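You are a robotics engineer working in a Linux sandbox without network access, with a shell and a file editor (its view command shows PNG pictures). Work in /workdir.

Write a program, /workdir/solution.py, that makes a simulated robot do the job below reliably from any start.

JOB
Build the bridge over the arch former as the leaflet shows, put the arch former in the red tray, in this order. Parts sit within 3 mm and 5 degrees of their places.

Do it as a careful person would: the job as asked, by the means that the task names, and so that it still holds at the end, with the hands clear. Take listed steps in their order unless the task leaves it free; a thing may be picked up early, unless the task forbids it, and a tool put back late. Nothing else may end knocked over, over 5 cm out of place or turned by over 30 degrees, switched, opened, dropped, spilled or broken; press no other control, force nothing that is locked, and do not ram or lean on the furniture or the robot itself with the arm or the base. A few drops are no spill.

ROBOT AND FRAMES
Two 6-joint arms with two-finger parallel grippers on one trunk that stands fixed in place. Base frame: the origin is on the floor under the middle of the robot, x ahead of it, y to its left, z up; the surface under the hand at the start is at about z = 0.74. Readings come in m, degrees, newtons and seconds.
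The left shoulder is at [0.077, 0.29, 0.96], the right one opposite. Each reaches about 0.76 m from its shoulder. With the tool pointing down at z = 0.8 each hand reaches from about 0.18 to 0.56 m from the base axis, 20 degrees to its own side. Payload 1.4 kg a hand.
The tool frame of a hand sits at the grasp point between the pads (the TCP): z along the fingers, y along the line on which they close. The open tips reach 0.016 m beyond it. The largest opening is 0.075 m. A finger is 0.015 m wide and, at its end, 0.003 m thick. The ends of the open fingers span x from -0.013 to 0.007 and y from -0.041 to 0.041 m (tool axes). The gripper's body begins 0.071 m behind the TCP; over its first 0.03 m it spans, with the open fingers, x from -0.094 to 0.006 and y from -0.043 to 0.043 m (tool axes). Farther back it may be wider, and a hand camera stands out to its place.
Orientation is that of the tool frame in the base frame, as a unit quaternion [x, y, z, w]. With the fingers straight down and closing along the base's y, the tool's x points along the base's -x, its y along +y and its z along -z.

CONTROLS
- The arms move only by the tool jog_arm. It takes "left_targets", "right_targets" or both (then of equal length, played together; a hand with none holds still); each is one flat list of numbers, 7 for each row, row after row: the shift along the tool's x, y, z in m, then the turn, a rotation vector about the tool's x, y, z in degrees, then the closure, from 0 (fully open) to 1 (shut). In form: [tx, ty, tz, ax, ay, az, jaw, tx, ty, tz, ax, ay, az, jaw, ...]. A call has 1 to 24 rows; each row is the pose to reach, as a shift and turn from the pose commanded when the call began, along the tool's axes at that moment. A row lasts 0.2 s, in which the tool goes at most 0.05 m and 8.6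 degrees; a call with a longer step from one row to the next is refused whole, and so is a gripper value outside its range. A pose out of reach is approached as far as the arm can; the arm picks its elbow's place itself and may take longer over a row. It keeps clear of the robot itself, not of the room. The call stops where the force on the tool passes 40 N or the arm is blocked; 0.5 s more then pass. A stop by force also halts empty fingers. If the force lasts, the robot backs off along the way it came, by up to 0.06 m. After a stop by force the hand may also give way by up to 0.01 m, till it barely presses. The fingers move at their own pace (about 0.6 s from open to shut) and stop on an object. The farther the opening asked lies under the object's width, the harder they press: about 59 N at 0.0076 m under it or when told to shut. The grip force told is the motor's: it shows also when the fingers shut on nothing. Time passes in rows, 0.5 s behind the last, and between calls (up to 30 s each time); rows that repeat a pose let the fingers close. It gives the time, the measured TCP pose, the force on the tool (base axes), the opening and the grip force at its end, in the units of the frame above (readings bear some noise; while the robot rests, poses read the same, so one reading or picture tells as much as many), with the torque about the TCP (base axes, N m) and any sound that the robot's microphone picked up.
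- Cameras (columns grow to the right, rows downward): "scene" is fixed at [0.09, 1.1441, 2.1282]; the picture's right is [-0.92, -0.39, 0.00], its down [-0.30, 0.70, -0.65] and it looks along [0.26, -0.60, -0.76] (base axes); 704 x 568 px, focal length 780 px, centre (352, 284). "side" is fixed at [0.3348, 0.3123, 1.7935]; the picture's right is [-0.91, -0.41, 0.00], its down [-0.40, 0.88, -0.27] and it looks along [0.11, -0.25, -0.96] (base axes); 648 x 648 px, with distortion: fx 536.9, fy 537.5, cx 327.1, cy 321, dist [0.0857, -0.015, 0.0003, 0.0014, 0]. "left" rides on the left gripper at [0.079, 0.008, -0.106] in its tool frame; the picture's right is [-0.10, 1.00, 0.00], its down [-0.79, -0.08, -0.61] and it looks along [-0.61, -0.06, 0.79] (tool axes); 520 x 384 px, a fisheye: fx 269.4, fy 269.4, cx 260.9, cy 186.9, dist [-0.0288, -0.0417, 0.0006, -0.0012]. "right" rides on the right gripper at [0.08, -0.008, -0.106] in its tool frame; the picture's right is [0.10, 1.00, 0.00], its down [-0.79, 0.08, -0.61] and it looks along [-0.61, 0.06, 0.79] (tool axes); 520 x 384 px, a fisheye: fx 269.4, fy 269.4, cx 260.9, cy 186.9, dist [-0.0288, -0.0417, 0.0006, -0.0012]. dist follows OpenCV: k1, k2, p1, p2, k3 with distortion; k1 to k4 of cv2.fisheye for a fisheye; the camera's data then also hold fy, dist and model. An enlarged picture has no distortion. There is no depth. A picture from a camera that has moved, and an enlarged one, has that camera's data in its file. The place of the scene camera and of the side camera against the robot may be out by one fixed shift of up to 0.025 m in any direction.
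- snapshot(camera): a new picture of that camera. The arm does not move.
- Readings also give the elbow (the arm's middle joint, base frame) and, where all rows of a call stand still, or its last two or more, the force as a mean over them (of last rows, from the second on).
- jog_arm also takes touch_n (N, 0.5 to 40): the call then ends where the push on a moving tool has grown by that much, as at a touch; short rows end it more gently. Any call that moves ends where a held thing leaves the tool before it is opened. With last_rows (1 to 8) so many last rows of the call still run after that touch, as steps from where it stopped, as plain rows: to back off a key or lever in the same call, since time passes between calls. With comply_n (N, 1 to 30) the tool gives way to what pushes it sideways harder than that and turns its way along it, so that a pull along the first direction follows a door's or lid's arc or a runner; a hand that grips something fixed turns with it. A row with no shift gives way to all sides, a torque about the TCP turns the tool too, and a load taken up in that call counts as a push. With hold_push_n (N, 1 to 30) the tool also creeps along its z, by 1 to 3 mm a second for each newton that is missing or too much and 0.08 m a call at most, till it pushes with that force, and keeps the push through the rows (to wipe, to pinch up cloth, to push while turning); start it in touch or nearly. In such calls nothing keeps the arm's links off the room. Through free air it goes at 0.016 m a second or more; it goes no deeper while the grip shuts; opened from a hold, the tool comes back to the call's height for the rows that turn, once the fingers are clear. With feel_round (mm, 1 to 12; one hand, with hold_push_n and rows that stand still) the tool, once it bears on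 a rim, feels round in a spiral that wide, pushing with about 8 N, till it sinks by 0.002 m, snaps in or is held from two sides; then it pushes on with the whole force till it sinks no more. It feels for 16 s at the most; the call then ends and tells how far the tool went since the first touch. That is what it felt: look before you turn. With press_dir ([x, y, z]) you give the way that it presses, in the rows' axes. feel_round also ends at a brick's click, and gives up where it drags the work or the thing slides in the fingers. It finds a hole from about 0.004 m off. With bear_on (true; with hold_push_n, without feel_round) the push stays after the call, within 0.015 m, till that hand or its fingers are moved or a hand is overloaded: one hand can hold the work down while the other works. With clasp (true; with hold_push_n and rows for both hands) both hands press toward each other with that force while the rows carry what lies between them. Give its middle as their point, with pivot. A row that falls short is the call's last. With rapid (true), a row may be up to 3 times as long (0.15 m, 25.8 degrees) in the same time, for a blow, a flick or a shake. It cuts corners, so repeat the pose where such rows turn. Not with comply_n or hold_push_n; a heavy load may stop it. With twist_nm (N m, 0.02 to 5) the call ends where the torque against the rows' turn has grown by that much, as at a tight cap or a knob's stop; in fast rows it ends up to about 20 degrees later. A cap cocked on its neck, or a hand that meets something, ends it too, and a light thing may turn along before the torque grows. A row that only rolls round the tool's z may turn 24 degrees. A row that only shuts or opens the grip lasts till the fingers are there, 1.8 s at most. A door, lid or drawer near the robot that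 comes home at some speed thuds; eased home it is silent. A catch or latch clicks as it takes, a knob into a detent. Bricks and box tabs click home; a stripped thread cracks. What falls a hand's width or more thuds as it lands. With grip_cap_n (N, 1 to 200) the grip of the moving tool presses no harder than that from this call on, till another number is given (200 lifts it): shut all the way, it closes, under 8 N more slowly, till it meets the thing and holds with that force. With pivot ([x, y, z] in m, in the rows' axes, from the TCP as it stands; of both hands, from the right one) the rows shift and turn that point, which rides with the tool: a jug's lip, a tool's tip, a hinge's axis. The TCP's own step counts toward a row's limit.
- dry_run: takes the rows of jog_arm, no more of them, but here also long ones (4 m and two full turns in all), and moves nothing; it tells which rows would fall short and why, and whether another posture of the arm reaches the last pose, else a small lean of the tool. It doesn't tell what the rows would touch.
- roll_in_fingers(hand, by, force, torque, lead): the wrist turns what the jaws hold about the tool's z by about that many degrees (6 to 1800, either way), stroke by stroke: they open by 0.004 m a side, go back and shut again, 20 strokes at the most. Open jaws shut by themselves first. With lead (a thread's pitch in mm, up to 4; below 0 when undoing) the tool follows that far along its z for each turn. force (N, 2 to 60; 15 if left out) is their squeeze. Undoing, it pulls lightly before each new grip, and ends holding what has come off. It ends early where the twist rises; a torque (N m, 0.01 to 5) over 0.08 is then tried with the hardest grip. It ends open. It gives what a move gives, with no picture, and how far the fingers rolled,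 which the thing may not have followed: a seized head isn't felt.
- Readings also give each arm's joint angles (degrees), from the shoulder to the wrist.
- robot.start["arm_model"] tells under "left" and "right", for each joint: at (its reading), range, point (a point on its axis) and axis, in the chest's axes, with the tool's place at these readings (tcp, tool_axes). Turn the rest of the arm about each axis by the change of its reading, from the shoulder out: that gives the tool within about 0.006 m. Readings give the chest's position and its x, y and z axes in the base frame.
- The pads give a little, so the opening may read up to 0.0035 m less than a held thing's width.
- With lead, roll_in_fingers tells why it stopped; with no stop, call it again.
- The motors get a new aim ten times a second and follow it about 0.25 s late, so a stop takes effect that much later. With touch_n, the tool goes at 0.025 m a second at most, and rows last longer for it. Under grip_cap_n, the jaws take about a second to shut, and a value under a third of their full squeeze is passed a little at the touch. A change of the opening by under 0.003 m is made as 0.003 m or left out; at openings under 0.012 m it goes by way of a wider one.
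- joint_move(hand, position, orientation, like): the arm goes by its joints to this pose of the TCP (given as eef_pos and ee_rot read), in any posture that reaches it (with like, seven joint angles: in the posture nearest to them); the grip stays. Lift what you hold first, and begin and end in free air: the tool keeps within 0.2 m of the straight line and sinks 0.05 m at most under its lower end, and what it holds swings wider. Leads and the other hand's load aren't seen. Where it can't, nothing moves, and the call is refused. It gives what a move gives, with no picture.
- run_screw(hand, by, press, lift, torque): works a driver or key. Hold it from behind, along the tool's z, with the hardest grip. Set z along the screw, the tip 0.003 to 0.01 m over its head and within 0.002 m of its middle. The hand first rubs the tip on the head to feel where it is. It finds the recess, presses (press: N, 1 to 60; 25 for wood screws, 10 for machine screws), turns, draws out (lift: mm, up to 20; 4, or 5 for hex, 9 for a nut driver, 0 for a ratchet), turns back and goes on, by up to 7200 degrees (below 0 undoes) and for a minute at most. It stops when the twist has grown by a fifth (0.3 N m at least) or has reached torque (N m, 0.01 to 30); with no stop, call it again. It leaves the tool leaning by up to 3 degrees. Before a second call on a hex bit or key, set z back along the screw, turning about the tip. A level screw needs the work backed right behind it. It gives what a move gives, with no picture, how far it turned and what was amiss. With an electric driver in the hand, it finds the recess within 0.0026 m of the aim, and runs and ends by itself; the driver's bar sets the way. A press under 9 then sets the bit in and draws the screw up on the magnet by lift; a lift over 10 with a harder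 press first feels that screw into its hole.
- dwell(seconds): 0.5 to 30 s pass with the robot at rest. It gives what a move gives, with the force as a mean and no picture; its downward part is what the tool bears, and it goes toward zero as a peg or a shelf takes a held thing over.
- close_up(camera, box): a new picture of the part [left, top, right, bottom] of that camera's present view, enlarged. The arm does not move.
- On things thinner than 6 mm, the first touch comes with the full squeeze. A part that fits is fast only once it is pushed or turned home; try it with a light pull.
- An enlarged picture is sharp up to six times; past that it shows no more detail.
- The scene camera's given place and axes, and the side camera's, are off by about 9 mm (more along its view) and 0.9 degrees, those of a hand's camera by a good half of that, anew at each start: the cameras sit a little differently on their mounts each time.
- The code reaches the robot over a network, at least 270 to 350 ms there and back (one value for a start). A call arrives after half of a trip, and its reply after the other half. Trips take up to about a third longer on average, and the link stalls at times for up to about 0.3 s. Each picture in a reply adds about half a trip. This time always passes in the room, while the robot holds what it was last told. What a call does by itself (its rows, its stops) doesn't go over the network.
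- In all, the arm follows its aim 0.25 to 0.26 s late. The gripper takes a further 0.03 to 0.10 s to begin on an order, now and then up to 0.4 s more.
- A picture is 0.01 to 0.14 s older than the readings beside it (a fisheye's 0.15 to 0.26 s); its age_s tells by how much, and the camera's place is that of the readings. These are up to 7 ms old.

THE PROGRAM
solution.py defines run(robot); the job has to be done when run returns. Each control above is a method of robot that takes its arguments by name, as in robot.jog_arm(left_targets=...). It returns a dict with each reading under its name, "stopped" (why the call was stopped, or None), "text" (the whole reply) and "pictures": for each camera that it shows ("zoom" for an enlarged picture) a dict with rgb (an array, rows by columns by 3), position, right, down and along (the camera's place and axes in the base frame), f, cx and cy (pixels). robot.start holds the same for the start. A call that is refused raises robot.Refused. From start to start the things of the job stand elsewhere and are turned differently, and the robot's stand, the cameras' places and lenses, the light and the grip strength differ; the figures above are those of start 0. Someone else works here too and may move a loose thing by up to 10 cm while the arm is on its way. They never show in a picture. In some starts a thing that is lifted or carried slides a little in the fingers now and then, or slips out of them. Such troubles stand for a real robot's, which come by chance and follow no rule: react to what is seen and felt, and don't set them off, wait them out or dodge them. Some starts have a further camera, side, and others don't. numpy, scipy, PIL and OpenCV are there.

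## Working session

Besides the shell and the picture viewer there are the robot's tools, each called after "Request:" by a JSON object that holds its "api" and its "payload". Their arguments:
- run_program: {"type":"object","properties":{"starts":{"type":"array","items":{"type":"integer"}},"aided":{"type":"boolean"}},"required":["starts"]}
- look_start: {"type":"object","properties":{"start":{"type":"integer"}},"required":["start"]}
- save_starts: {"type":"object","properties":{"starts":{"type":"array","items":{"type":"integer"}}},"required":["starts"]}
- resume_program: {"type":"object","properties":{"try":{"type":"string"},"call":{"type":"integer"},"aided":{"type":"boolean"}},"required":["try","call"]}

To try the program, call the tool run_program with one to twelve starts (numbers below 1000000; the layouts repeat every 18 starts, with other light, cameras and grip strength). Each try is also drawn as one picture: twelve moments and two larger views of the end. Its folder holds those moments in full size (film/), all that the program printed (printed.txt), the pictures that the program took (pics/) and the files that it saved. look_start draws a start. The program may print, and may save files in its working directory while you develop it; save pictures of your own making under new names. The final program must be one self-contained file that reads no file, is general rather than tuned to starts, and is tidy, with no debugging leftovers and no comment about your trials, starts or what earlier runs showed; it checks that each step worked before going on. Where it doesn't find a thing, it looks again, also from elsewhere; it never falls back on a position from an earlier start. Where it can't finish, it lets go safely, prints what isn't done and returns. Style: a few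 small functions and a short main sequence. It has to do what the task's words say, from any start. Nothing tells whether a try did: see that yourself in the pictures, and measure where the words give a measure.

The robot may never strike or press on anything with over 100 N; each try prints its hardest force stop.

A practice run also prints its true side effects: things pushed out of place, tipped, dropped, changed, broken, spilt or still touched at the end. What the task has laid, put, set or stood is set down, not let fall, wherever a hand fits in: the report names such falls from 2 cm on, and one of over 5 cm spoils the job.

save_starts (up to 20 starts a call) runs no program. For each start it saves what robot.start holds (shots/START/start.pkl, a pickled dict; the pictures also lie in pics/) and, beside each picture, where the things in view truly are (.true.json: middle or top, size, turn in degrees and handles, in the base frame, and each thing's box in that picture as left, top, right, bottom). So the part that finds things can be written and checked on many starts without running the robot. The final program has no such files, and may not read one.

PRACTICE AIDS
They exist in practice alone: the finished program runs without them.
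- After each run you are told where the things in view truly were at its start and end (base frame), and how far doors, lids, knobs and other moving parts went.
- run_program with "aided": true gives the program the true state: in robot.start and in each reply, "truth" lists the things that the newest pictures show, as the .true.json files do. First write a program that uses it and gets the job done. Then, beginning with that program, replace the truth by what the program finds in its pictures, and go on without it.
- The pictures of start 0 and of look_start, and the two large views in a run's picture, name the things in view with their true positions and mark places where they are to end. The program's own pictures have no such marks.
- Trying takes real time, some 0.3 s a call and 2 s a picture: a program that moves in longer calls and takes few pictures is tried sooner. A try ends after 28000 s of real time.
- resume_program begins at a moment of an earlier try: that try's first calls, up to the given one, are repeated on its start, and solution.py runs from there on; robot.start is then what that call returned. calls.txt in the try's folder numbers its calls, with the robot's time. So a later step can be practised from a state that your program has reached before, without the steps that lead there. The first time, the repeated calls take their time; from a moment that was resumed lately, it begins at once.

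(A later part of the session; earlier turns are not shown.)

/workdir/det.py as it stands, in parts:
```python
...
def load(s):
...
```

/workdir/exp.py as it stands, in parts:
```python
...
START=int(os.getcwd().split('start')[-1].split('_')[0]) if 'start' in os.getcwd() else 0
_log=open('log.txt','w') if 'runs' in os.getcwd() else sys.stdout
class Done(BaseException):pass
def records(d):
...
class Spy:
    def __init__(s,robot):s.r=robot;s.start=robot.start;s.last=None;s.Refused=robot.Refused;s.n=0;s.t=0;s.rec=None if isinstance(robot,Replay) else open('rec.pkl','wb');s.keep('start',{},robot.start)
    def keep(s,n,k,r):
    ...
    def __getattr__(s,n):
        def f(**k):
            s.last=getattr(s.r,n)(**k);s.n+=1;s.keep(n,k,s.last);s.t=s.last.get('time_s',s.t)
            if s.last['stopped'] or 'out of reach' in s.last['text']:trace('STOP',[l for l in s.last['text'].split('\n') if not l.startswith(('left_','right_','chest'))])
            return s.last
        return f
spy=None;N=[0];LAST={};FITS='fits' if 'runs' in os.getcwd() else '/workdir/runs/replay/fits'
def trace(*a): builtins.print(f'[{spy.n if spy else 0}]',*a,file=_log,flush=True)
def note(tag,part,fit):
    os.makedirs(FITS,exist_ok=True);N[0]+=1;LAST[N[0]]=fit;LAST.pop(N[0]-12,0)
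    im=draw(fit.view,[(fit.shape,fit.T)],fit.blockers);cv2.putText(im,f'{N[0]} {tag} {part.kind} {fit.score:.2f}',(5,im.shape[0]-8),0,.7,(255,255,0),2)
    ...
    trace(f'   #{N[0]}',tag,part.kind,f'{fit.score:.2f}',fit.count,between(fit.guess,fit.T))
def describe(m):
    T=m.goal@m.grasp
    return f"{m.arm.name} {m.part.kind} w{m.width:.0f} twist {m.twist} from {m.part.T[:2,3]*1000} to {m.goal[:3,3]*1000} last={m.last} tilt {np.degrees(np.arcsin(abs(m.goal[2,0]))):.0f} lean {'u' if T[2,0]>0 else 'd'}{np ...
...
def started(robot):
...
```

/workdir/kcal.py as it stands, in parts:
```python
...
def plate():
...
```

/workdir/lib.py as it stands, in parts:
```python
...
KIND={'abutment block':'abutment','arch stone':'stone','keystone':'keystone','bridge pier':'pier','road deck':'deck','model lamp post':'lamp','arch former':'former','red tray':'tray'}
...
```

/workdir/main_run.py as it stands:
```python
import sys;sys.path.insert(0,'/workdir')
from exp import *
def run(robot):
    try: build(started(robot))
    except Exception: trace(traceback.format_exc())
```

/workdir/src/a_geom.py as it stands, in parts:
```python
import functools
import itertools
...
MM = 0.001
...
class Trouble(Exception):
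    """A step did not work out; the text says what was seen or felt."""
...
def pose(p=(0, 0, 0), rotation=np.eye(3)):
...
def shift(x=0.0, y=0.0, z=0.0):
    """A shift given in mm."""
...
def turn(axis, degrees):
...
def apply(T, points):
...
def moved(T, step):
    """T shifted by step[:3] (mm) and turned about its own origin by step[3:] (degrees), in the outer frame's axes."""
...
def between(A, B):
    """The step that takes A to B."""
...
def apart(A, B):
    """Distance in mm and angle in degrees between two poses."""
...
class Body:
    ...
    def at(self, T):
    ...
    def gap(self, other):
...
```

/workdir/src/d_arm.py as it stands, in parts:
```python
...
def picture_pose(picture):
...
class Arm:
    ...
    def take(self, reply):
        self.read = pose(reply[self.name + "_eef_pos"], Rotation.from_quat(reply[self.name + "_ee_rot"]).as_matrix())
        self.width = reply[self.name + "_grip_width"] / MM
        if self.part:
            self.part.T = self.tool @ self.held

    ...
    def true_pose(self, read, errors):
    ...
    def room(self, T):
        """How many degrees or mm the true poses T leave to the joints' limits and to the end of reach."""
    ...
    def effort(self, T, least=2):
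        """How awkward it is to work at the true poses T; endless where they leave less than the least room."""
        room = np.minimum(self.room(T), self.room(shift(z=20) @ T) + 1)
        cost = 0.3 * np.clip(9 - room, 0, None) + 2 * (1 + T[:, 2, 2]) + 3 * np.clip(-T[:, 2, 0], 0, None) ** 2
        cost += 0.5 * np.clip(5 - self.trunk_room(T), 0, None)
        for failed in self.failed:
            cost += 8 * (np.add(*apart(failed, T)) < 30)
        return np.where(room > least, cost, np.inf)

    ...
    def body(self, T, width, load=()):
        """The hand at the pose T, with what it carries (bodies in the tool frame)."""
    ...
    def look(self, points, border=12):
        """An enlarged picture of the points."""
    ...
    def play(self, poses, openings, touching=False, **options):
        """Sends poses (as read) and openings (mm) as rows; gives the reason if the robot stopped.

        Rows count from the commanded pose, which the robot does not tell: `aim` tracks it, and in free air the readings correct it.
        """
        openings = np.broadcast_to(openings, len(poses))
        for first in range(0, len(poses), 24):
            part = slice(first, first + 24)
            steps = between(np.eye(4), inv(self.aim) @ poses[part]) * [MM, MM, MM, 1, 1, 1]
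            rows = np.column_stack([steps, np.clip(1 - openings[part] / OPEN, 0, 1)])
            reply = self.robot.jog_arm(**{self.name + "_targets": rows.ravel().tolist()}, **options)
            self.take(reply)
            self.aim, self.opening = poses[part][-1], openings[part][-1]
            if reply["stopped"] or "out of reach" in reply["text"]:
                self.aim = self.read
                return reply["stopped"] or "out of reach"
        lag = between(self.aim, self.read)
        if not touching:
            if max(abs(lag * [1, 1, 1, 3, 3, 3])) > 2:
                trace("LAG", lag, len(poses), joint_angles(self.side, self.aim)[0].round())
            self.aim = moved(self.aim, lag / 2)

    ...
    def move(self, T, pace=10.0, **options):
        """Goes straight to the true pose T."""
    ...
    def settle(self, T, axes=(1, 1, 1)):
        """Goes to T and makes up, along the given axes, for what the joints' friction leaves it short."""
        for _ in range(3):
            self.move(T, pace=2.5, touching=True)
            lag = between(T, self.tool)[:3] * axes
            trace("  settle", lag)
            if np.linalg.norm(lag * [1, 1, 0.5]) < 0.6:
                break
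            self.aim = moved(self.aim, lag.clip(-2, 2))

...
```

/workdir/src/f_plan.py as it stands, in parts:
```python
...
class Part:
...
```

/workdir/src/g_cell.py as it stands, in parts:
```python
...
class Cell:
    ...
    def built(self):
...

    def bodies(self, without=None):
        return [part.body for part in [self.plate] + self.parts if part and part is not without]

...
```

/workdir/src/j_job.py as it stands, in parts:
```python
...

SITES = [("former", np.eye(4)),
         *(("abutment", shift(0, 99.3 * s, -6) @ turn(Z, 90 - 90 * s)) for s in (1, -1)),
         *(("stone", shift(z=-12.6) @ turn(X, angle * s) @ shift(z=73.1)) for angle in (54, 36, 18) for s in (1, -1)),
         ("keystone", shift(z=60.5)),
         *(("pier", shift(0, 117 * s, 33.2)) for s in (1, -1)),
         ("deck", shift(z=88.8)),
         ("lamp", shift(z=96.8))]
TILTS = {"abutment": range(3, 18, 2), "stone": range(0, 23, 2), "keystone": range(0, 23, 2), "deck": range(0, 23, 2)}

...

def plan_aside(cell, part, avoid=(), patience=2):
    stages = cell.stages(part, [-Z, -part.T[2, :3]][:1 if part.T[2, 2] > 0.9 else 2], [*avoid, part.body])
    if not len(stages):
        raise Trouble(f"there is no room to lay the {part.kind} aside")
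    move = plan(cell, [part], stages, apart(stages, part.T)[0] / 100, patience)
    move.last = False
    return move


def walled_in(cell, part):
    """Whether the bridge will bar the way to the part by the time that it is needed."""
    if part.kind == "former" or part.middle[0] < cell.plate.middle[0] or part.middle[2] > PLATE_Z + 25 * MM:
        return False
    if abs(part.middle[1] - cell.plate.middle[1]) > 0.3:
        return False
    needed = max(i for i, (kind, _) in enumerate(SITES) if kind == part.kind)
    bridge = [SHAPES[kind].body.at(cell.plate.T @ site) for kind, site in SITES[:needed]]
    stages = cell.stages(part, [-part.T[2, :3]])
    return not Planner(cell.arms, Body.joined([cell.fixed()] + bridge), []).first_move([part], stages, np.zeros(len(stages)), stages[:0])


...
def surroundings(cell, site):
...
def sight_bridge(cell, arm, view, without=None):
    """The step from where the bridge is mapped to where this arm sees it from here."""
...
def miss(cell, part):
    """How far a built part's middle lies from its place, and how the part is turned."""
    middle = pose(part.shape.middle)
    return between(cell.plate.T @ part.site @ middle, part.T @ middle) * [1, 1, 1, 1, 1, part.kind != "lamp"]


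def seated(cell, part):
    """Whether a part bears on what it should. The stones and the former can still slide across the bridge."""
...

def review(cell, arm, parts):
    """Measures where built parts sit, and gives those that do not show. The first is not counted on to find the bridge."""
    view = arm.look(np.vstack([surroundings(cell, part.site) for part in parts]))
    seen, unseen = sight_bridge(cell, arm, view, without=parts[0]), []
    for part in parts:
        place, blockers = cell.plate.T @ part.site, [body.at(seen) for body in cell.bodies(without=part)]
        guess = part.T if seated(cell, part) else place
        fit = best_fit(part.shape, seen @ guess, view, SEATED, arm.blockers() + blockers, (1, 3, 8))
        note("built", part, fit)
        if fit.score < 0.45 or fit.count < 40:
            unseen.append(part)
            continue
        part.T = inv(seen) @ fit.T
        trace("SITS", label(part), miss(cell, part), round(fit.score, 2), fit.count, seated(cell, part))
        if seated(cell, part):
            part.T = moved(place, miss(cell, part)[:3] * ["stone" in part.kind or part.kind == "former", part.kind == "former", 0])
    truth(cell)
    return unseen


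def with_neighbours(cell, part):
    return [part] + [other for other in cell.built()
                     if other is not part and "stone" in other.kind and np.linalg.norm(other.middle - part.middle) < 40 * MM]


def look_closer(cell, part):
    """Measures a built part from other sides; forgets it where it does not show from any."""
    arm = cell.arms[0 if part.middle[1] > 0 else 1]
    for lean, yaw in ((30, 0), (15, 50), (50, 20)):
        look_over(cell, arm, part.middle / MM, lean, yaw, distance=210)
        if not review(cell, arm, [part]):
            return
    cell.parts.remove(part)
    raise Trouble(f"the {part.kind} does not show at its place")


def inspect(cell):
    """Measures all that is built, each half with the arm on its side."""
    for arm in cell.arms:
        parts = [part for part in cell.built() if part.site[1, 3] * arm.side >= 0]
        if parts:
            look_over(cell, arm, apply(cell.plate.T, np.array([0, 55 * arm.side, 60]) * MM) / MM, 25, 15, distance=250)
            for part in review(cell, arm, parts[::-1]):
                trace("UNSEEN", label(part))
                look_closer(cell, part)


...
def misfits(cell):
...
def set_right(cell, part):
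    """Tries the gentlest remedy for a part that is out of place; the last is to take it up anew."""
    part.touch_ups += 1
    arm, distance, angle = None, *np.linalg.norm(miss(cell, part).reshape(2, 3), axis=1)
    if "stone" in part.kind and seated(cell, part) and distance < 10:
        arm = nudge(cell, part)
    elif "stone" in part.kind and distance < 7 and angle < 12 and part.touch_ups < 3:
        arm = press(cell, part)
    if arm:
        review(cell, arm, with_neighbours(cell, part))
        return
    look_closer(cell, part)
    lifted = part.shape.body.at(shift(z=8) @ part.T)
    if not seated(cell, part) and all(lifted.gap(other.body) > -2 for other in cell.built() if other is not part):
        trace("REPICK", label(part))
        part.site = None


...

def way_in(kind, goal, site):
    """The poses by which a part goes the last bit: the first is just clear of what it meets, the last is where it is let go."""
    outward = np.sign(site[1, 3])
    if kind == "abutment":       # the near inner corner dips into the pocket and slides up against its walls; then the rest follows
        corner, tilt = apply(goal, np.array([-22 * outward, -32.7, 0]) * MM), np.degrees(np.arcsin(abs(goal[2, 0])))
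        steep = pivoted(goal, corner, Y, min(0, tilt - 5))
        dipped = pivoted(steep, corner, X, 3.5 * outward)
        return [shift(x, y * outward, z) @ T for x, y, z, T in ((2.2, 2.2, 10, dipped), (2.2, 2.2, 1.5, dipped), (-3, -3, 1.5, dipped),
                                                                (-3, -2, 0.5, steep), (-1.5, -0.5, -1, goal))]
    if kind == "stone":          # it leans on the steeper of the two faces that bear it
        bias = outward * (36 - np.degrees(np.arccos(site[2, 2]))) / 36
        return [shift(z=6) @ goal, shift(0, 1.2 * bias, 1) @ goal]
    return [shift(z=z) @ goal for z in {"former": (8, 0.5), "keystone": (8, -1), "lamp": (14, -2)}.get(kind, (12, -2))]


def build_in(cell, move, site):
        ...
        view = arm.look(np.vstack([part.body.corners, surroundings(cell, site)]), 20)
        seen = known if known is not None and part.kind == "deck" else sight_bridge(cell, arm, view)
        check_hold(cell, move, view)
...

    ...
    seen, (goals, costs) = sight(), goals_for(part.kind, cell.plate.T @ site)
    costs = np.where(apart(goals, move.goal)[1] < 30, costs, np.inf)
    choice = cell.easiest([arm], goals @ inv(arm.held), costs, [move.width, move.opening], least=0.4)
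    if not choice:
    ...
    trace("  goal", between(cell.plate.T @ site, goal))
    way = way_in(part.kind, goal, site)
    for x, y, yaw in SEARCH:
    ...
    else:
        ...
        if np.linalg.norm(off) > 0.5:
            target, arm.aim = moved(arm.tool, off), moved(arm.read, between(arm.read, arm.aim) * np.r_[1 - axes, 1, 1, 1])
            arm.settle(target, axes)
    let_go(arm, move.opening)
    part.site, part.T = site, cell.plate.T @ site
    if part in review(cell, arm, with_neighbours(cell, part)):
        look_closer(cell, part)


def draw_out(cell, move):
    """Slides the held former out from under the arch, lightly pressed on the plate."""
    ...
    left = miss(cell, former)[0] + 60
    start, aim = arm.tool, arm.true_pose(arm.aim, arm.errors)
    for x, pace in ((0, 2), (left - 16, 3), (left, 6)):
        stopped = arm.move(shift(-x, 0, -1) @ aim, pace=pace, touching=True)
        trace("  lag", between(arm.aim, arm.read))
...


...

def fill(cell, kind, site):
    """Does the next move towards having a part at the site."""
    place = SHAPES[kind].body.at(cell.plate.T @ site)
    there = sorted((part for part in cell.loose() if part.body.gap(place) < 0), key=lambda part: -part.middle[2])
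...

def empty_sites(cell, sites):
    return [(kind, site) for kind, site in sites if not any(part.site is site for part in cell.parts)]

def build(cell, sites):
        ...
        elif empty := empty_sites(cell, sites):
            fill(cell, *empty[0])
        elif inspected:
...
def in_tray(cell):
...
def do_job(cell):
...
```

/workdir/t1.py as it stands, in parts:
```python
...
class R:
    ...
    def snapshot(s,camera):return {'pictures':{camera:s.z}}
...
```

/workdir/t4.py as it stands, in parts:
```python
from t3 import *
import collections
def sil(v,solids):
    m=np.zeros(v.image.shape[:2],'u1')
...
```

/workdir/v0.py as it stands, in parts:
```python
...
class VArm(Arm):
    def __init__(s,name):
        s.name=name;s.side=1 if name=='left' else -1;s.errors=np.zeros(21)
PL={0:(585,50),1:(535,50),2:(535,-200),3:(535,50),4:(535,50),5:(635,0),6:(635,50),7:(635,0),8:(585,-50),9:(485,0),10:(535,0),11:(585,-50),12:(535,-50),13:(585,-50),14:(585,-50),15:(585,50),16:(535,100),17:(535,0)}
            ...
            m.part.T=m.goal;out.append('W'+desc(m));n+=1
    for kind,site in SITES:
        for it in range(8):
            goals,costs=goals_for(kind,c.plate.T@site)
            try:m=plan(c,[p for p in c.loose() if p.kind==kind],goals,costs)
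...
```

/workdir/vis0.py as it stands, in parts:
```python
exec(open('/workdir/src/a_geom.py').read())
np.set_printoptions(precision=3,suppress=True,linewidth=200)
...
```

```bash
cd /workdir && python3 - <<'E'
import re
def sub(f,a,b,n=1):
    s=open(f).read();assert s.count(a)>=1,(f,a);open(f,'w').write(s.replace(a,b) if n==0 else s.replace(a,b,n))
J='src/j_job.py'
sub('src/a_geom.py','import functools','import collections\nimport functools')
sub(J,'''SITES = [("former", np.eye(4)),
         *(("abutment", shift(0, 99.3 * s, -6) @ turn(Z, 90 - 90 * s)) for s in (1, -1)),
         *(("stone", shift(z=-12.6) @ turn(X, angle * s) @ shift(z=73.1)) for angle in (54, 36, 18) for s in (1, -1)),
         ("keystone", shift(z=60.5)),
         *(("pier", shift(0, 117 * s, 33.2)) for s in (1, -1)),
         ("deck", shift(z=88.8)),
         ("lamp", shift(z=96.8))]
''','''Site = collections.namedtuple("Site", "rank kind T")
SITES = [Site(rank, *entry) for rank, entry in enumerate([
    ("former", np.eye(4)),
    *(("abutment", shift(0, 99.3 * s, -6) @ turn(Z, 90 - 90 * s)) for s in (1, -1)),
    *(("stone", shift(z=-12.6) @ turn(X, angle * s) @ shift(z=73.1)) for angle in (54, 36, 18) for s in (1, -1)),
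    ("keystone", shift(z=60.5)),
    *(("pier", shift(0, 117 * s, 33.2)) for s in (1, -1)),
    ("deck", shift(z=88.8)),
    ("lamp", shift(z=96.8))])]
''')
s=open(J).read()
s=s.replace('cell.plate.T @ part.site','cell.place(part.site)').replace('cell.plate.T @ site','cell.place(site)')
s=s.replace('part.site[1, 3]','part.site.T[1, 3]').replace('np.sign(site[1, 3])','np.sign(site.T[1, 3])').replace('site[2, 2]','site.T[2, 2]')
open(J,'w').write(s)
sub('src/g_cell.py','    def bodies(self','''    def place(self, site):
        return self.plate.T @ site.T

    def bodies(self''')
sub(J,'''    needed = max(i for i, (kind, _) in enumerate(SITES) if kind == part.kind)
    bridge = [SHAPES[kind].body.at(cell.place(site)) for kind, site in SITES[:needed]]
    stages = cell.stages(part, [-part.T[2, :3]])
''','''    needed = max(site.rank for site in SITES if site.kind == part.kind)
    bridge = [SHAPES[site.kind].body.at(cell.place(site)) for site in SITES[:needed]]
    stages = cell.stages(part, rests_for(part))
''')
sub(J,'''def plan_aside(cell, part, avoid=(), patience=2):
    stages = cell.stages(part, [-Z, -part.T[2, :3]][:1 if part.T[2, 2] > 0.9 else 2], [*avoid, part.body])
''','''def rests_for(part):
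    return RESTS[part.kind][:1 if part.T[2, 2] > 0.9 else None]


def plan_aside(cell, part, avoid=(), patience=2):
    stages = cell.stages(part, rests_for(part), [*avoid, part.body])
''')
sub(J,'''def review(cell, arm, parts):
    """Measures where built parts sit, and gives those that do not show. The first is not counted on to find the bridge."""
    view = arm.look(np.vstack([surroundings(cell, part.site) for part in parts]))
    seen, unseen = sight_bridge(cell, arm, view, without=parts[0]), []
''','''def review(cell, arm, parts, doubted=None):
    """Measures where built parts sit, and gives those that should show there and do not."""
    view = arm.look(np.vstack([surroundings(cell, part.site) for part in parts]))
    seen, unseen = sight_bridge(cell, arm, view, without=doubted), []
''')
sub(J,'''        if fit.score < 0.45 or fit.count < 40:
            unseen.append(part)
            continue
''','''        if fit.score < 0.45 or fit.count < 40:
            unseen += [part] * (fit.count >= 40 or part is doubted)
            continue
''')
sub(J,'''def with_neighbours(cell, part):
    return [part] + [other for other in cell.built()
                     if other is not part and "stone" in other.kind and np.linalg.norm(other.middle - part.middle) < 40 * MM]


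''','')
sub(J,'if not review(cell, arm, [part]):','if not review(cell, arm, [part], part):')
sub(J,'''def inspect(cell):''','''def check_work(cell, arm, part):
    """Measures a part that the hand has just left, and the stones beside it."""
    near = [other for other in cell.built() if "stone" in other.kind and 0 < np.linalg.norm(other.middle - part.middle) < 40 * MM]
    if part in review(cell, arm, [part] + near, part):
        look_closer(cell, part)


def inspect(cell):''')
sub(J,'review(cell, arm, parts[::-1])','review(cell, arm, parts)')
sub(J,'''        review(cell, arm, with_neighbours(cell, part))
        return
    look_closer(cell, part)
    lifted = part.shape.body.at(shift(z=8) @ part.T)
    if not seated(cell, part) and all(lifted.gap(other.body) > -2 for other in cell.built() if other is not part):
        trace("REPICK", label(part))
        part.site = None
''','''        return check_work(cell, arm, part)
    look_closer(cell, part)
    if not seated(cell, part) and all(other.body.gap(part.body) > 3 for other in cell.built() if other.site.rank > part.site.rank):
        trace("REPICK", label(part))
        part.site = None
    elif part in misfits(cell):
        part.touch_ups += 1
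''')
sub(J,'''            target, arm.aim = moved(arm.tool, off), moved(arm.read, between(arm.read, arm.aim) * np.r_[1 - axes, 1, 1, 1])
            arm.settle(target, axes)
''','''            arm.aim = arm.read
            arm.settle(moved(arm.tool, off), axes)
''')
sub(J,'''    if part in review(cell, arm, with_neighbours(cell, part)):
        look_closer(cell, part)


def draw_out''','''    check_work(cell, arm, part)


def draw_out''')
sub(J,'''    start, aim = arm.tool, arm.true_pose(arm.aim, arm.errors)
''','''    start = arm.tool
''')
sub(J,'shift(-x, 0, -1) @ aim','shift(-x, 0, -1) @ start')
sub(J,'''def fill(cell, kind, site):
    """Does the next move towards having a part at the site."""
''','''def fill(cell, site):
    """Does the next move towards having a part at the site."""
    kind = site.kind
''')
sub(J,'[(kind, site) for kind, site in sites if','[site for site in sites if')
sub(J,'fill(cell, *empty[0])','fill(cell, empty[0])')
sub(J,'def way_in(kind, goal, site):','def way_in(site, goal):')
sub(J,'    outward = np.sign(','    kind, outward = site.kind, np.sign(')
sub(J,'way_in(part.kind, goal, site)','way_in(site, goal)')

# dev harness
X='exp.py'
sub(X,'def describe(m):','''def label(p):return p.kind[:4]+(str(p.site.rank) if p.site else '')
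def keep(cell):
    if 'runs' not in os.getcwd():return
    os.makedirs('snaps',exist_ok=True);P=cell.parts
    A=[{**{k:v for k,v in a.__dict__.items() if k not in('robot','part','lens')},'lens':{k:v for k,v in a.lens.items() if k!='rgb'}} for a in cell.arms]
    pickle.dump((A,cell.plate.T,[(p.kind,p.T,p.site and p.site.rank,p.touch_ups) for p in P]),open(f'snaps/{spy.n}.pkl','wb'))
def restored(robot,f):
    global spy
    A,P,parts=pickle.load(open(f,'rb'));c=Cell.__new__(Cell);c.arms=[];c.plate=Part('plate',P);c.parts=[]
    if robot:spy=Spy(robot);spy.n=int(os.path.basename(f)[:-4])
    for d in A:a=Arm.__new__(Arm);a.__dict__.update(d);a.robot=spy;a.part=None;c.arms.append(a)
    for k,T,r,n in parts:p=Part(k,T);p.site=None if r is None else SITES[r];p.touch_ups=n;c.parts.append(p)
    return c
BBOX={'former':(-32.3,0,30.3),'abutment':(0,0,23.8),'stone':(0,0,13.2),'keystone':(0,0,13.2),'pier':(0,0,32.2),'deck':(0,0,9.3),'lamp':(0,0,30.5)}
def truth(cell,things=None):
    things=things or spy.truth
    if not things:return
    P=shift(PL[START%18][0]-5,PL[START%18][1],756);o=[]
    for t in things:
        if 'centre' not in t or KIND.get(t['name'],'tray')=='tray':continue
        k=KIND[t['name']];d,s=min(((np.array(t['centre'])*1000-apply(P@s.T,np.array(BBOX[k])*MM)*1000,s) for s in SITES if s.kind==k),key=lambda e:np.linalg.norm(e[0]))
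        if np.linalg.norm(d)<30:o.append((s.rank,f"{k[0]}{s.rank}({d[0]:.0f},{d[1]:.1f},{d[2]:.1f} y{t['yaw']:.0f} t{t['tilt']:.0f})"))
    trace('TRUTH',*[x for _,x in sorted(o)])
def describe(m):''')
sub(X,'s.n=0;s.t=0;','s.n=0;s.t=0;s.truth=None;s.t0=time.time();')
sub(X,"s.t=s.last.get('time_s',s.t)\n","""s.t=s.last.get('time_s',s.t)
            if s.last.get('pictures') and s.last.get('truth'):s.truth=s.last['truth']['things'] if isinstance(s.last['truth'],dict) else s.last['truth']
            if s.n>LIMIT:raise Done('too many calls')
""")
sub(X,'class Done(','LIMIT=900\nclass Done(')
sub(X,"def trace(*a): builtins.print(f'[{spy.n if spy else 0}]',*a,file=_log,flush=True)","""def trace(*a):
    if a[0]=='MOVE':a+=(f'real {time.time()-spy.t0:.0f} cpu {time.process_time():.0f} sim {spy.t:.0f}',)
    builtins.print(f'[{spy.n if spy else 0}]',*a,file=_log,flush=True)""")
open('main_run.py','w').write('''import sys;sys.path.insert(0,'/workdir')
import exp
from exp import *
def run(robot):
    try:
        R=json.load(open('/workdir/resume.json')).get(str(START)) if robot.start.get('time_s',0)>1 else None
        cell=restored(robot,'/workdir/runs/'+R) if R else started(robot)
        do_job(cell)
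        trace('END',[label(p) for p in misfits(cell)],f'real {time.time()-exp.spy.t0:.0f} cpu {time.process_time():.0f}')
        for cam in ('scene',):
            exp.spy.snapshot(camera=cam);truth(cell)
    except (Exception,Done): trace('CRASH',traceback.format_exc())
''')
E
echo '{}' > resume.json; cp main_run.py solution.py
sed -i 's/for kind,site in SITES:/for site in SITES:\n        kind=site.kind/; s/c.plate.T@site/c.place(site)/g' v0.py
export OMP_NUM_THREADS=1 OPENBLAS_NUM_THREADS=1; python3 v0.py 1 7 2>&1 | tail -12; python3 -m pyflakes --version 2>/dev/null; cat src/*.py > /tmp/all.py; python3 -m py_compile /tmp/all.py
```

```text
  File "/workdir/src/j_job.py", line 70, in walled_in
    return not Planner(cell.arms, Body.joined([cell.fixed()] + bridge), []).first_move([part], stages, np.zeros(len(stages)), stages[:0])
               ~~~~~~~~~~~~~~~~~~~~~~~~~~~~~~~~~~~~~~~~~~~~~~~~~~~~~~~~~~~~~~~~~~~~~~~^^^^^^^^^^^^^^^^^^^^^^^^^^^^^^^^^^^^^^^^^^^^^^^^^^^
  File "/workdir/src/f_plan.py", line 137, in first_move
    costs = self.reach_costs(kind, poses)
  File "/workdir/src/f_plan.py", line 121, in reach_costs
    costs[n, a, g] = base[g] + arm.effort(T)
                               ~~~~~~~~~~^^^
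  File "/workdir/src/d_arm.py", line 139, in effort
    for failed in self.failed:
                  ^^^^^^^^^^^
AttributeError: 'VArm' object has no attribute 'failed'
```

```bash
cd /workdir && python3 - <<'E'
def sub(f,a,b,n=1):
    s=open(f).read();assert s.count(a)>=1,(f,a);open(f,'w').write(s.replace(a,b) if n==0 else s.replace(a,b,n))
sub('src/d_arm.py','cost += 8 * (np.add(*apart(failed, T)) < 30)','cost += 8 * (abs(T - failed) < [0.3, 0.3, 0.3, 20 * MM]).all((1, 2))')
sub('v0.py','s.errors=np.zeros(21)','s.errors=np.zeros(21);s.failed=[];s.part=None')
E
cat > mock.py <<'E'
# offline smoke test: perfect arms, fits return their guess (plus injected errors)
import exp,sys
from exp import *
L=int(sys.argv[1]);exp.START=L;inject=sys.argv[2:] 
st=pickle.load(open(f'shots/{L}/start.pkl','rb'))
class Robot:
    class Refused(Exception):pass
    def __init__(s):
        s.start=st;s.T={n:pose(st[n+'_eef_pos'],Rotation.from_quat(st[n+'_ee_rot']).as_matrix()) for n in('left','right')};s.w={'left':75,'right':75}
        s.m={n:inv(s.T[n])@picture_pose(st['pictures'][n]) for n in s.T};s.hold=0;s.rows=0;s.pics=0
    def reply(s,pic=None,key=None):
        r={'stopped':None,'text':'','pictures':{},'time_s':s.rows*.2}
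        for n,T in s.T.items():r.update({n+'_eef_pos':T[:3,3],n+'_ee_rot':Rotation.from_matrix(T[:3,:3]).as_quat(),n+'_grip_width':s.w[n]/1000})
        if pic:
            C=s.T[pic]@s.m[pic];s.pics+=1;r['pictures'][key]=dict(rgb=np.zeros((520,520,3)),f=600,cx=260,cy=260,position=C[:3,3],right=C[:3,0],down=C[:3,1],along=C[:3,2])
        return r
    def dwell(s,**k):return s.reply()
    def snapshot(s,camera):return s.reply(camera,camera)
    def close_up(s,camera,box):return s.reply(camera,'zoom')
    def jog_arm(s,**k):
        for n in s.T:
            if n+'_targets' in k:
                R=np.reshape(k[n+'_targets'],(-1,7));assert len(R)<=24 and np.isfinite(R).all();s.rows+=len(R)
                P=moved(np.eye(4),R[:,:6]/[MM,MM,MM,1,1,1]);d,a=apart(np.concatenate([[np.eye(4)],P[:-1]]),P);assert d.max()<50 and a.max()<8.6,(d,a)
                s.T[n]=s.T[n]@P[-1];s.w[n]=75*(1-R[-1,6])
                if R[-1,6]==1:s.w[n]=s.hold
        return s.reply()
robot=Robot();exp.spy=Spy.__new__(Spy);exp.spy.__dict__.update(r=robot,start=st,n=0,t=0,rec=None,truth=None,t0=time.time(),last=None)
class F:
    def __init__(s,shape,guess,view,spread,blockers=()):
        s.T=s.guess=guess;s.score=.8;s.count=100;s.view=view;s.information=np.eye(6);s.shape=shape
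        if np.allclose(np.resize(spread,6),SEATED) and shape in(SHAPES['stone'],SHAPES['keystone']) and inject and np.random.rand()<.3:
            s.T=moved(guess,[[2.5,0,0,0,0,0],[-2.5,0,0,0,0,0],[0,0,3,0,4,0],[0,8,3,0,0,20]][np.random.randint(int(inject[0]))])
        if np.allclose(np.resize(spread,2),(1.5,1.5)) and len(inject)>1 and np.random.rand()<.05:raise Trouble('injected')
np.random.seed(1);exp.Fit=F;exp.note=lambda *a:None;exp.survey=lambda c:None
co=exp.close_on
def close_on(cell,move):robot.hold=move.width;return co(cell,move)
exp.close_on=close_on
pr=exp.press
def press(cell,part):robot.hold=0;return pr(cell,part)
exp.press=press
tr=exp.trace;exp.trace=lambda *a:tr(*a) if a[0] in('MOVE','TROUBLE','NUDGE','PRESS','REPICK','LAG') else None
e,P,parts=pickle.load(open(f'/workdir/cells/{L}.pkl','rb'))
c=Cell(exp.spy);c.plate=Part('plate',P);c.parts=[Part(k,T) for k,T in parts]
for a,x in zip(c.arms,e):a.errors=x
do_job(c);print('calls',exp.spy.n,'pics',robot.pics,'rows',robot.rows,'cpu',time.process_time(),in_tray(c))
E
export OMP_NUM_THREADS=1 OPENBLAS_NUM_THREADS=1; (python3 mock.py 1 2>&1 | cut -c1-150 | tail -30) & (python3 mock.py 7 4 1 > /tmp/m7.txt 2>&1; cut -c1-150 /tmp/m7.txt | tail -70); wait
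```

```text
[4] MOVE left former w40 twist 0 from [551.48 122.16] to [539.74  23.49 756.  ] last=True tilt 0 lean d18 real 1 cpu 1 sim 0
[22] MOVE right abutment w44 twist 0 from [ 314.58 -339.01] to [399.74 127.49 740.  ] last=False tilt 0 lean d24 real 2 cpu 2 sim 25
[35] MOVE left abutment w44 twist 0 from [399.74 127.49] to [539.71 122.79 751.15] last=True tilt 3 lean d3 real 3 cpu 4 sim 50
[57] MOVE right abutment w44 twist 0 from [ 357.39 -246.39] to [539.71 -75.81 751.15] last=True tilt 3 lean u7 real 5 cpu 5 sim 83
[78] MOVE right stone w44 twist 0 from [397.76 -53.68] to [539.74 -35.65 786.37] last=True tilt 0 lean u30 real 7 cpu 7 sim 114
[97] MOVE left stone w44 twist 0 from [343.92 366.07] to [539.74  82.63 786.37] last=True tilt 0 lean u36 real 8 cpu 8 sim 144
[115] MOVE right stone w44 twist 0 from [396.68  50.56] to [539.74 -19.48 802.54] last=True tilt 0 lean d42 real 10 cpu 10 sim 170
[133] MOVE left stone w44 twist 0 from [389.09 302.33] to [539.74  66.45 802.54] last=True tilt 0 lean d12 real 11 cpu 12 sim 197
[152] MOVE left stone w44 twist 0 from [348.4  211.69] to [539.74   0.9  812.92] last=True tilt 0 lean u18 real 13 cpu 13 sim 225
[169] MOVE left stone w44 twist 0 from [615.48 191.52] to [539.74  46.08 812.92] last=True tilt 0 lean d0 real 14 cpu 14 sim 249
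[186] MOVE left keystone w44 twist 0 from [545.4  392.68] to [539.74  23.49 816.5 ] last=True tilt 0 lean d24 real 16 cpu 16 sim 273
[204] MOVE left pier w26 twist 0 from [ 406.88 -170.89] to [539.74 140.49 789.2 ] last=True tilt 0 lean d18 real 17 cpu 17 sim 298
[221] MOVE right pier w26 twist 0 from [ 470.65 -154.13] to [539.74 -93.51 789.2 ] last=True tilt 0 lean d18 real 18 cpu 18 sim 320
[246] MOVE left deck w50 twist 0 from [325.46   7.72] to [539.74  23.49 844.8 ] last=True tilt 0 lean u12 real 21 cpu 21 sim 364
[266] MOVE right lamp w14 twist 0 from [ 427.73 -292.31] to [539.74  23.49 852.8 ] last=True tilt 0 lean u42 real 22 cpu 22 sim 397
[292] MOVE right former w22 twist 0 from [539.74  23.49] to [ 553.2  -301.91  743.17] last=True tilt 0 lean d36 real 26 cpu 26 sim 445
calls 318 pics 100 rows 2467 cpu 28.096348602 True
[4] MOVE right former w40 twist -18 from [ 658.73 -122.06] to [ 548.22 -182.65  740.  ] last=False tilt 0 lean d42 real 0 cpu 1 sim 0
[17] MOVE right former w22 twist 0 from [ 548.22 -182.65] to [632.22  33.35 756.  ] last=True tilt 0 lean d42 real 1 cpu 2 sim 25
[28] TROUBLE injected
[36] MOVE right former w22 twist 0 from [ 528.22 -178.65] to [632.22  33.35 756.  ] last=True tilt 0 lean d42 real 2 cpu 3 sim 56
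[53] MOVE right abutment w44 twist 0 from [ 442.81 -446.79] to [ 448.22 -182.65  740.  ] last=False tilt 0 lean d0 real 3 cpu 3 sim 76
[66] MOVE left abutment w44 twist 0 from [ 448.22 -182.65] to [631.95 132.65 753.44] last=True tilt 9 lean d37 real 4 cpu 4 sim 101
[89] LAG [ 5.35 -0.79  0.73  0.   -0.    0.  ] 14 [  8.  67.  38.  58.  55. -79.]
[90] MOVE right abutment w44 twist 0 from [ 421.58 -256.26] to [631.65 -65.95 754.95] last=True tilt 13 lean u27 real 6 cpu 6 sim 136
[92] LAG [ 2.67 -0.39  0.36  0.   -0.   -0.  ] 25 [-45.  18.  78.  81.  90.  -3.]
[113] MOVE right stone w44 twist 0 from [472.33  60.47] to [631.56 -25.79 791.69] last=True tilt 14 lean u38 real 7 cpu 8 sim 170
[126] TROUBLE injected
[140] MOVE right stone w44 twist 0 from [ 448.62 -155.82] to [631.56 -25.79 791.69] last=True tilt 14 lean u38 real 10 cpu 10 sim 219
[161] NUDGE ston3 2.500000000001279 right [np.float64(62.0)] 14.997989345861825
[169] NUDGE ston3 2.5000000000032774 right [np.float64(62.0)] 14.997989345926378
[177] NUDGE ston3 2.5000000000043876 right [np.float64(62.0)] 14.99798934593444
[185] NUDGE ston3 2.5000000000050537 right [np.float64(62.0)] 14.997989345935439
[189] MOVE left stone w44 twist 0 from [393.39 490.56] to [631.74  92.49 790.94] last=True tilt 12 lean u38 real 12 cpu 12 sim 276
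[213] NUDGE ston4 2.4999999999995026 left [np.float64(61.75)] -15.002758367165155
[219] MOVE left stone w44 twist 0 from [476.32 262.23] to [480.22  33.35 740.  ] last=False tilt 0 lean d0 real 14 cpu 14 sim 321
[231] MOVE right stone w44 twist 0 from [480.22  33.35] to [631.74  -9.62 807.11] last=True tilt 12 lean d61 real 15 cpu 15 sim 340
[250] MOVE left stone w44 twist 0 from [500.43 483.89] to [631.74  76.32 807.11] last=True tilt 12 lean u27 real 17 cpu 17 sim 367
[261] TROUBLE injected
[276] MOVE left stone w44 twist 0 from [485.41  55.52] to [631.56  76.32 807.86] last=True tilt 14 lean u23 real 20 cpu 20 sim 419
[296] MOVE left stone w44 twist 0 from [397.88 237.27] to [631.14  10.76 819.72] last=True tilt 18 lean d40 real 21 cpu 22 sim 453
[314] MOVE left stone w44 twist 0 from [558.09 313.88] to [631.36  55.94 818.99] last=True tilt 16 lean d34 real 23 cpu 23 sim 478
[331] MOVE left keystone w44 twist 0 from [485.3  339.85] to [630.89  33.35 824.02] last=True tilt 20 lean d31 real 24 cpu 25 sim 502
[348] MOVE left pier w26 twist 0 from [478.59 -76.07] to [632.22 150.35 789.2 ] last=True tilt 0 lean d30 real 26 cpu 26 sim 524
[359] TROUBLE injected
[377] NUDGE keys9 2.4999999999995026 left [np.float64(59.0)] -15.002543206115137
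[385] NUDGE keys9 2.4999999999988365 left [np.float64(59.0)] -15.002543206115147
[393] NUDGE keys9 2.4999999999981704 left [np.float64(59.0)] -15.002543206115144
[401] NUDGE keys9 2.4999999999981704 left [np.float64(59.0)] -15.002543206115131
[409] NUDGE ston7 2.4999999999988365 left [np.float64(60.0)] -15.00253174783035
[417] PRESS ston5 [ 0.74  0.    2.97  0.    4.   -0.  ] left 9.52243534396063
[425] MOVE left pier w26 twist 0 from [544.22 249.35] to [632.22 150.35 789.2 ] last=True tilt 0 lean d30 real 30 cpu 30 sim 627
[442] MOVE right pier w26 twist 0 from [ 366.79 -340.49] to [632.22 -83.65 789.2 ] last=True tilt 0 lean d36 real 31 cpu 31 sim 649
[452] TROUBLE injected
[471] NUDGE ston7 -2.5000000000001688 left [np.float64(53.0)] -20.00142146182036
[479] NUDGE ston5 -2.500000000000613 left [np.float64(55.5)] -20.00197886995355
[487] NUDGE ston5 -2.500000000000391 left [np.float64(55.5)] -20.001978869953547
[495] NUDGE ston5 -5.000000000001004 left [np.float64(55.5)] -20.001978869953515
[499] MOVE right pier w26 twist 0 from [ 536.19 -190.67] to [632.22 -83.65 789.2 ] last=True tilt 0 lean d36 real 35 cpu 36 sim 736
[523] MOVE left deck w50 twist 0 from [396.28  43.1 ] to [631.56  33.35 850.12] last=True tilt 14 lean u33 real 39 cpu 39 sim 779
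[541] MOVE left lamp w14 twist 0 from [ 359.27 -148.74] to [632.22  33.35 852.8 ] last=True tilt 0 lean d42 real 40 cpu 40 sim 807
[556] TROUBLE injected
[574] NUDGE ston6 -2.4999999999986144 left [np.float64(52.5)] -15.003843276337118
[586] NUDGE ston8 -2.4999999999999467 left [np.float64(52.0)] -20.001836562712047
[590] MOVE left lamp w14 twist 0 from [472.22  33.35] to [632.22  33.35 852.8 ] last=True tilt 0 lean d42 real 44 cpu 44 sim 886
[617] NUDGE ston7 -2.4999999999995026 right [np.float64(55.25)] -24.997417970320704
[621] MOVE right former w22 twist 0 from [632.22  33.35] to [ 617.07 -359.52  742.93] last=True tilt 1 lean d35 real 46 cpu 46 sim 932
calls 645 pics 199 rows 4899 cpu 48.759634053 True
```

```bash
cd /workdir && python3 - <<'E'
def sub(f,a,b,n=1):
    s=open(f).read();assert s.count(a)>=1,(f,a);open(f,'w').write(s.replace(a,b) if n==0 else s.replace(a,b,n))
sub('src/d_arm.py','lag = between(T, self.tool)[:3] * axes','lag = between(self.aim, self.read)[:3] * axes')
sub('src/j_job.py','''    costs = np.where(apart(goals, move.goal)[1] < 30, costs, np.inf)
''','''    room = np.array([arm.room(np.array(way_in(site, goal)) @ inv(arm.held)).min() for goal in goals])
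    costs = np.where(apart(goals, move.goal)[1] < 30, costs + 10 * np.clip(1 - room, 0, None), np.inf)
''')
sub('src/j_job.py','trace("  goal", between(cell.place(site), goal))','trace("  goal", between(cell.place(site), goal), room[choice[1]])')
E
export OMP_NUM_THREADS=1 OPENBLAS_NUM_THREADS=1; sed -i "s/'REPICK','LAG')/'REPICK','LAG','  goal')/" mock.py; (python3 mock.py 5 2>&1 | cut -c1-150 | grep -A1 -E 'abut|deck|calls|Error') & (python3 mock.py 7  > /tmp/m7.txt 2>&1; cut -c1-150 /tmp/m7.txt | grep -A1 -E 'abut|deck|calls|Error'); wait; python3 v0.py 6
```

```text
[34] MOVE right abutment w44 twist 0 from [ 442.81 -446.79] to [ 448.22 -182.65  740.  ] last=False tilt 0 lean d0 real 2 cpu 2 sim 48
[47] MOVE left abutment w44 twist 0 from [ 448.22 -182.65] to [631.95 132.65 753.44] last=True tilt 9 lean d37 real 3 cpu 3 sim 72
[58]   goal [ -0.4   0.    4.2   0.  -11.    0. ] 7.319971712432986
[69] MOVE right abutment w44 twist 0 from [ 421.58 -256.26] to [631.65 -65.95 754.95] last=True tilt 13 lean u27 real 5 cpu 5 sim 104
[80]   goal [ -0.75   0.     5.69   0.   -15.     0.  ] 7.090977481162406
--
[271] MOVE left deck w50 twist 0 from [396.28  43.1 ] to [631.56  33.35 850.12] last=True tilt 14 lean u33 real 21 cpu 21 sim 399
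[281]   goal [ -0.65   0.     5.32 -21.94  -0.   178.66] 3.1759576298290217
--
calls 336 pics 106 rows 2534 cpu 26.806840025 True
[49] MOVE right abutment w44 twist 0 from [ 468.04 -254.69] to [ 400.54 -246.52  740.  ] last=False tilt 0 lean d0 real 4 cpu 4 sim 72
[61] MOVE left abutment w44 twist 0 from [ 400.54 -246.52] to [628.27  88.78 753.44] last=True tilt 9 lean d43 real 5 cpu 5 sim 91
[72]   goal [ -0.4   0.    4.2   0.  -11.    0. ] 5.597155739646666
[83] MOVE right abutment w44 twist 0 from [ 418.38 -480.82] to [ 372.54 -426.52  740.  ] last=False tilt 0 lean d0 real 6 cpu 7 sim 125
[97] MOVE right abutment w44 twist 0 from [ 372.54 -426.52] to [ 627.58 -109.82  756.43] last=True tilt 17 lean d50 real 8 cpu 8 sim 150
[108]   goal [ -0.96   0.     6.43   0.   -17.     0.  ] -3.3402231075764277
--
[297] MOVE left deck w50 twist 0 from [391.21 -18.1 ] to [627.89 -10.52 850.12] last=True tilt 14 lean u38 real 24 cpu 25 sim 440
[307]   goal [ -0.65   0.     5.32   0.   -14.     0.  ] 4.729779045687013
--
calls 361 pics 112 rows 2731 cpu 30.265532823 True
6 (630, 50) 18 6s WRpierw26->(398,-94) Lformw40->(550,366) Lformw22d30 Labutw44t9d49 Rabutw44t13d44 Lstonw44->(378,26) Rstonw44t10d66 Lstonw44t12u38 Lstonw44->(378,18) Rstonw44t16d56 Lstonw44t14u28 Lstonw44t18u30 Lstonw44t14d44 Lkeysw44t22d32 Lpierw26d30 Rpierw26d36 Ldeckw50t16u34 Rlampw14d54
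```

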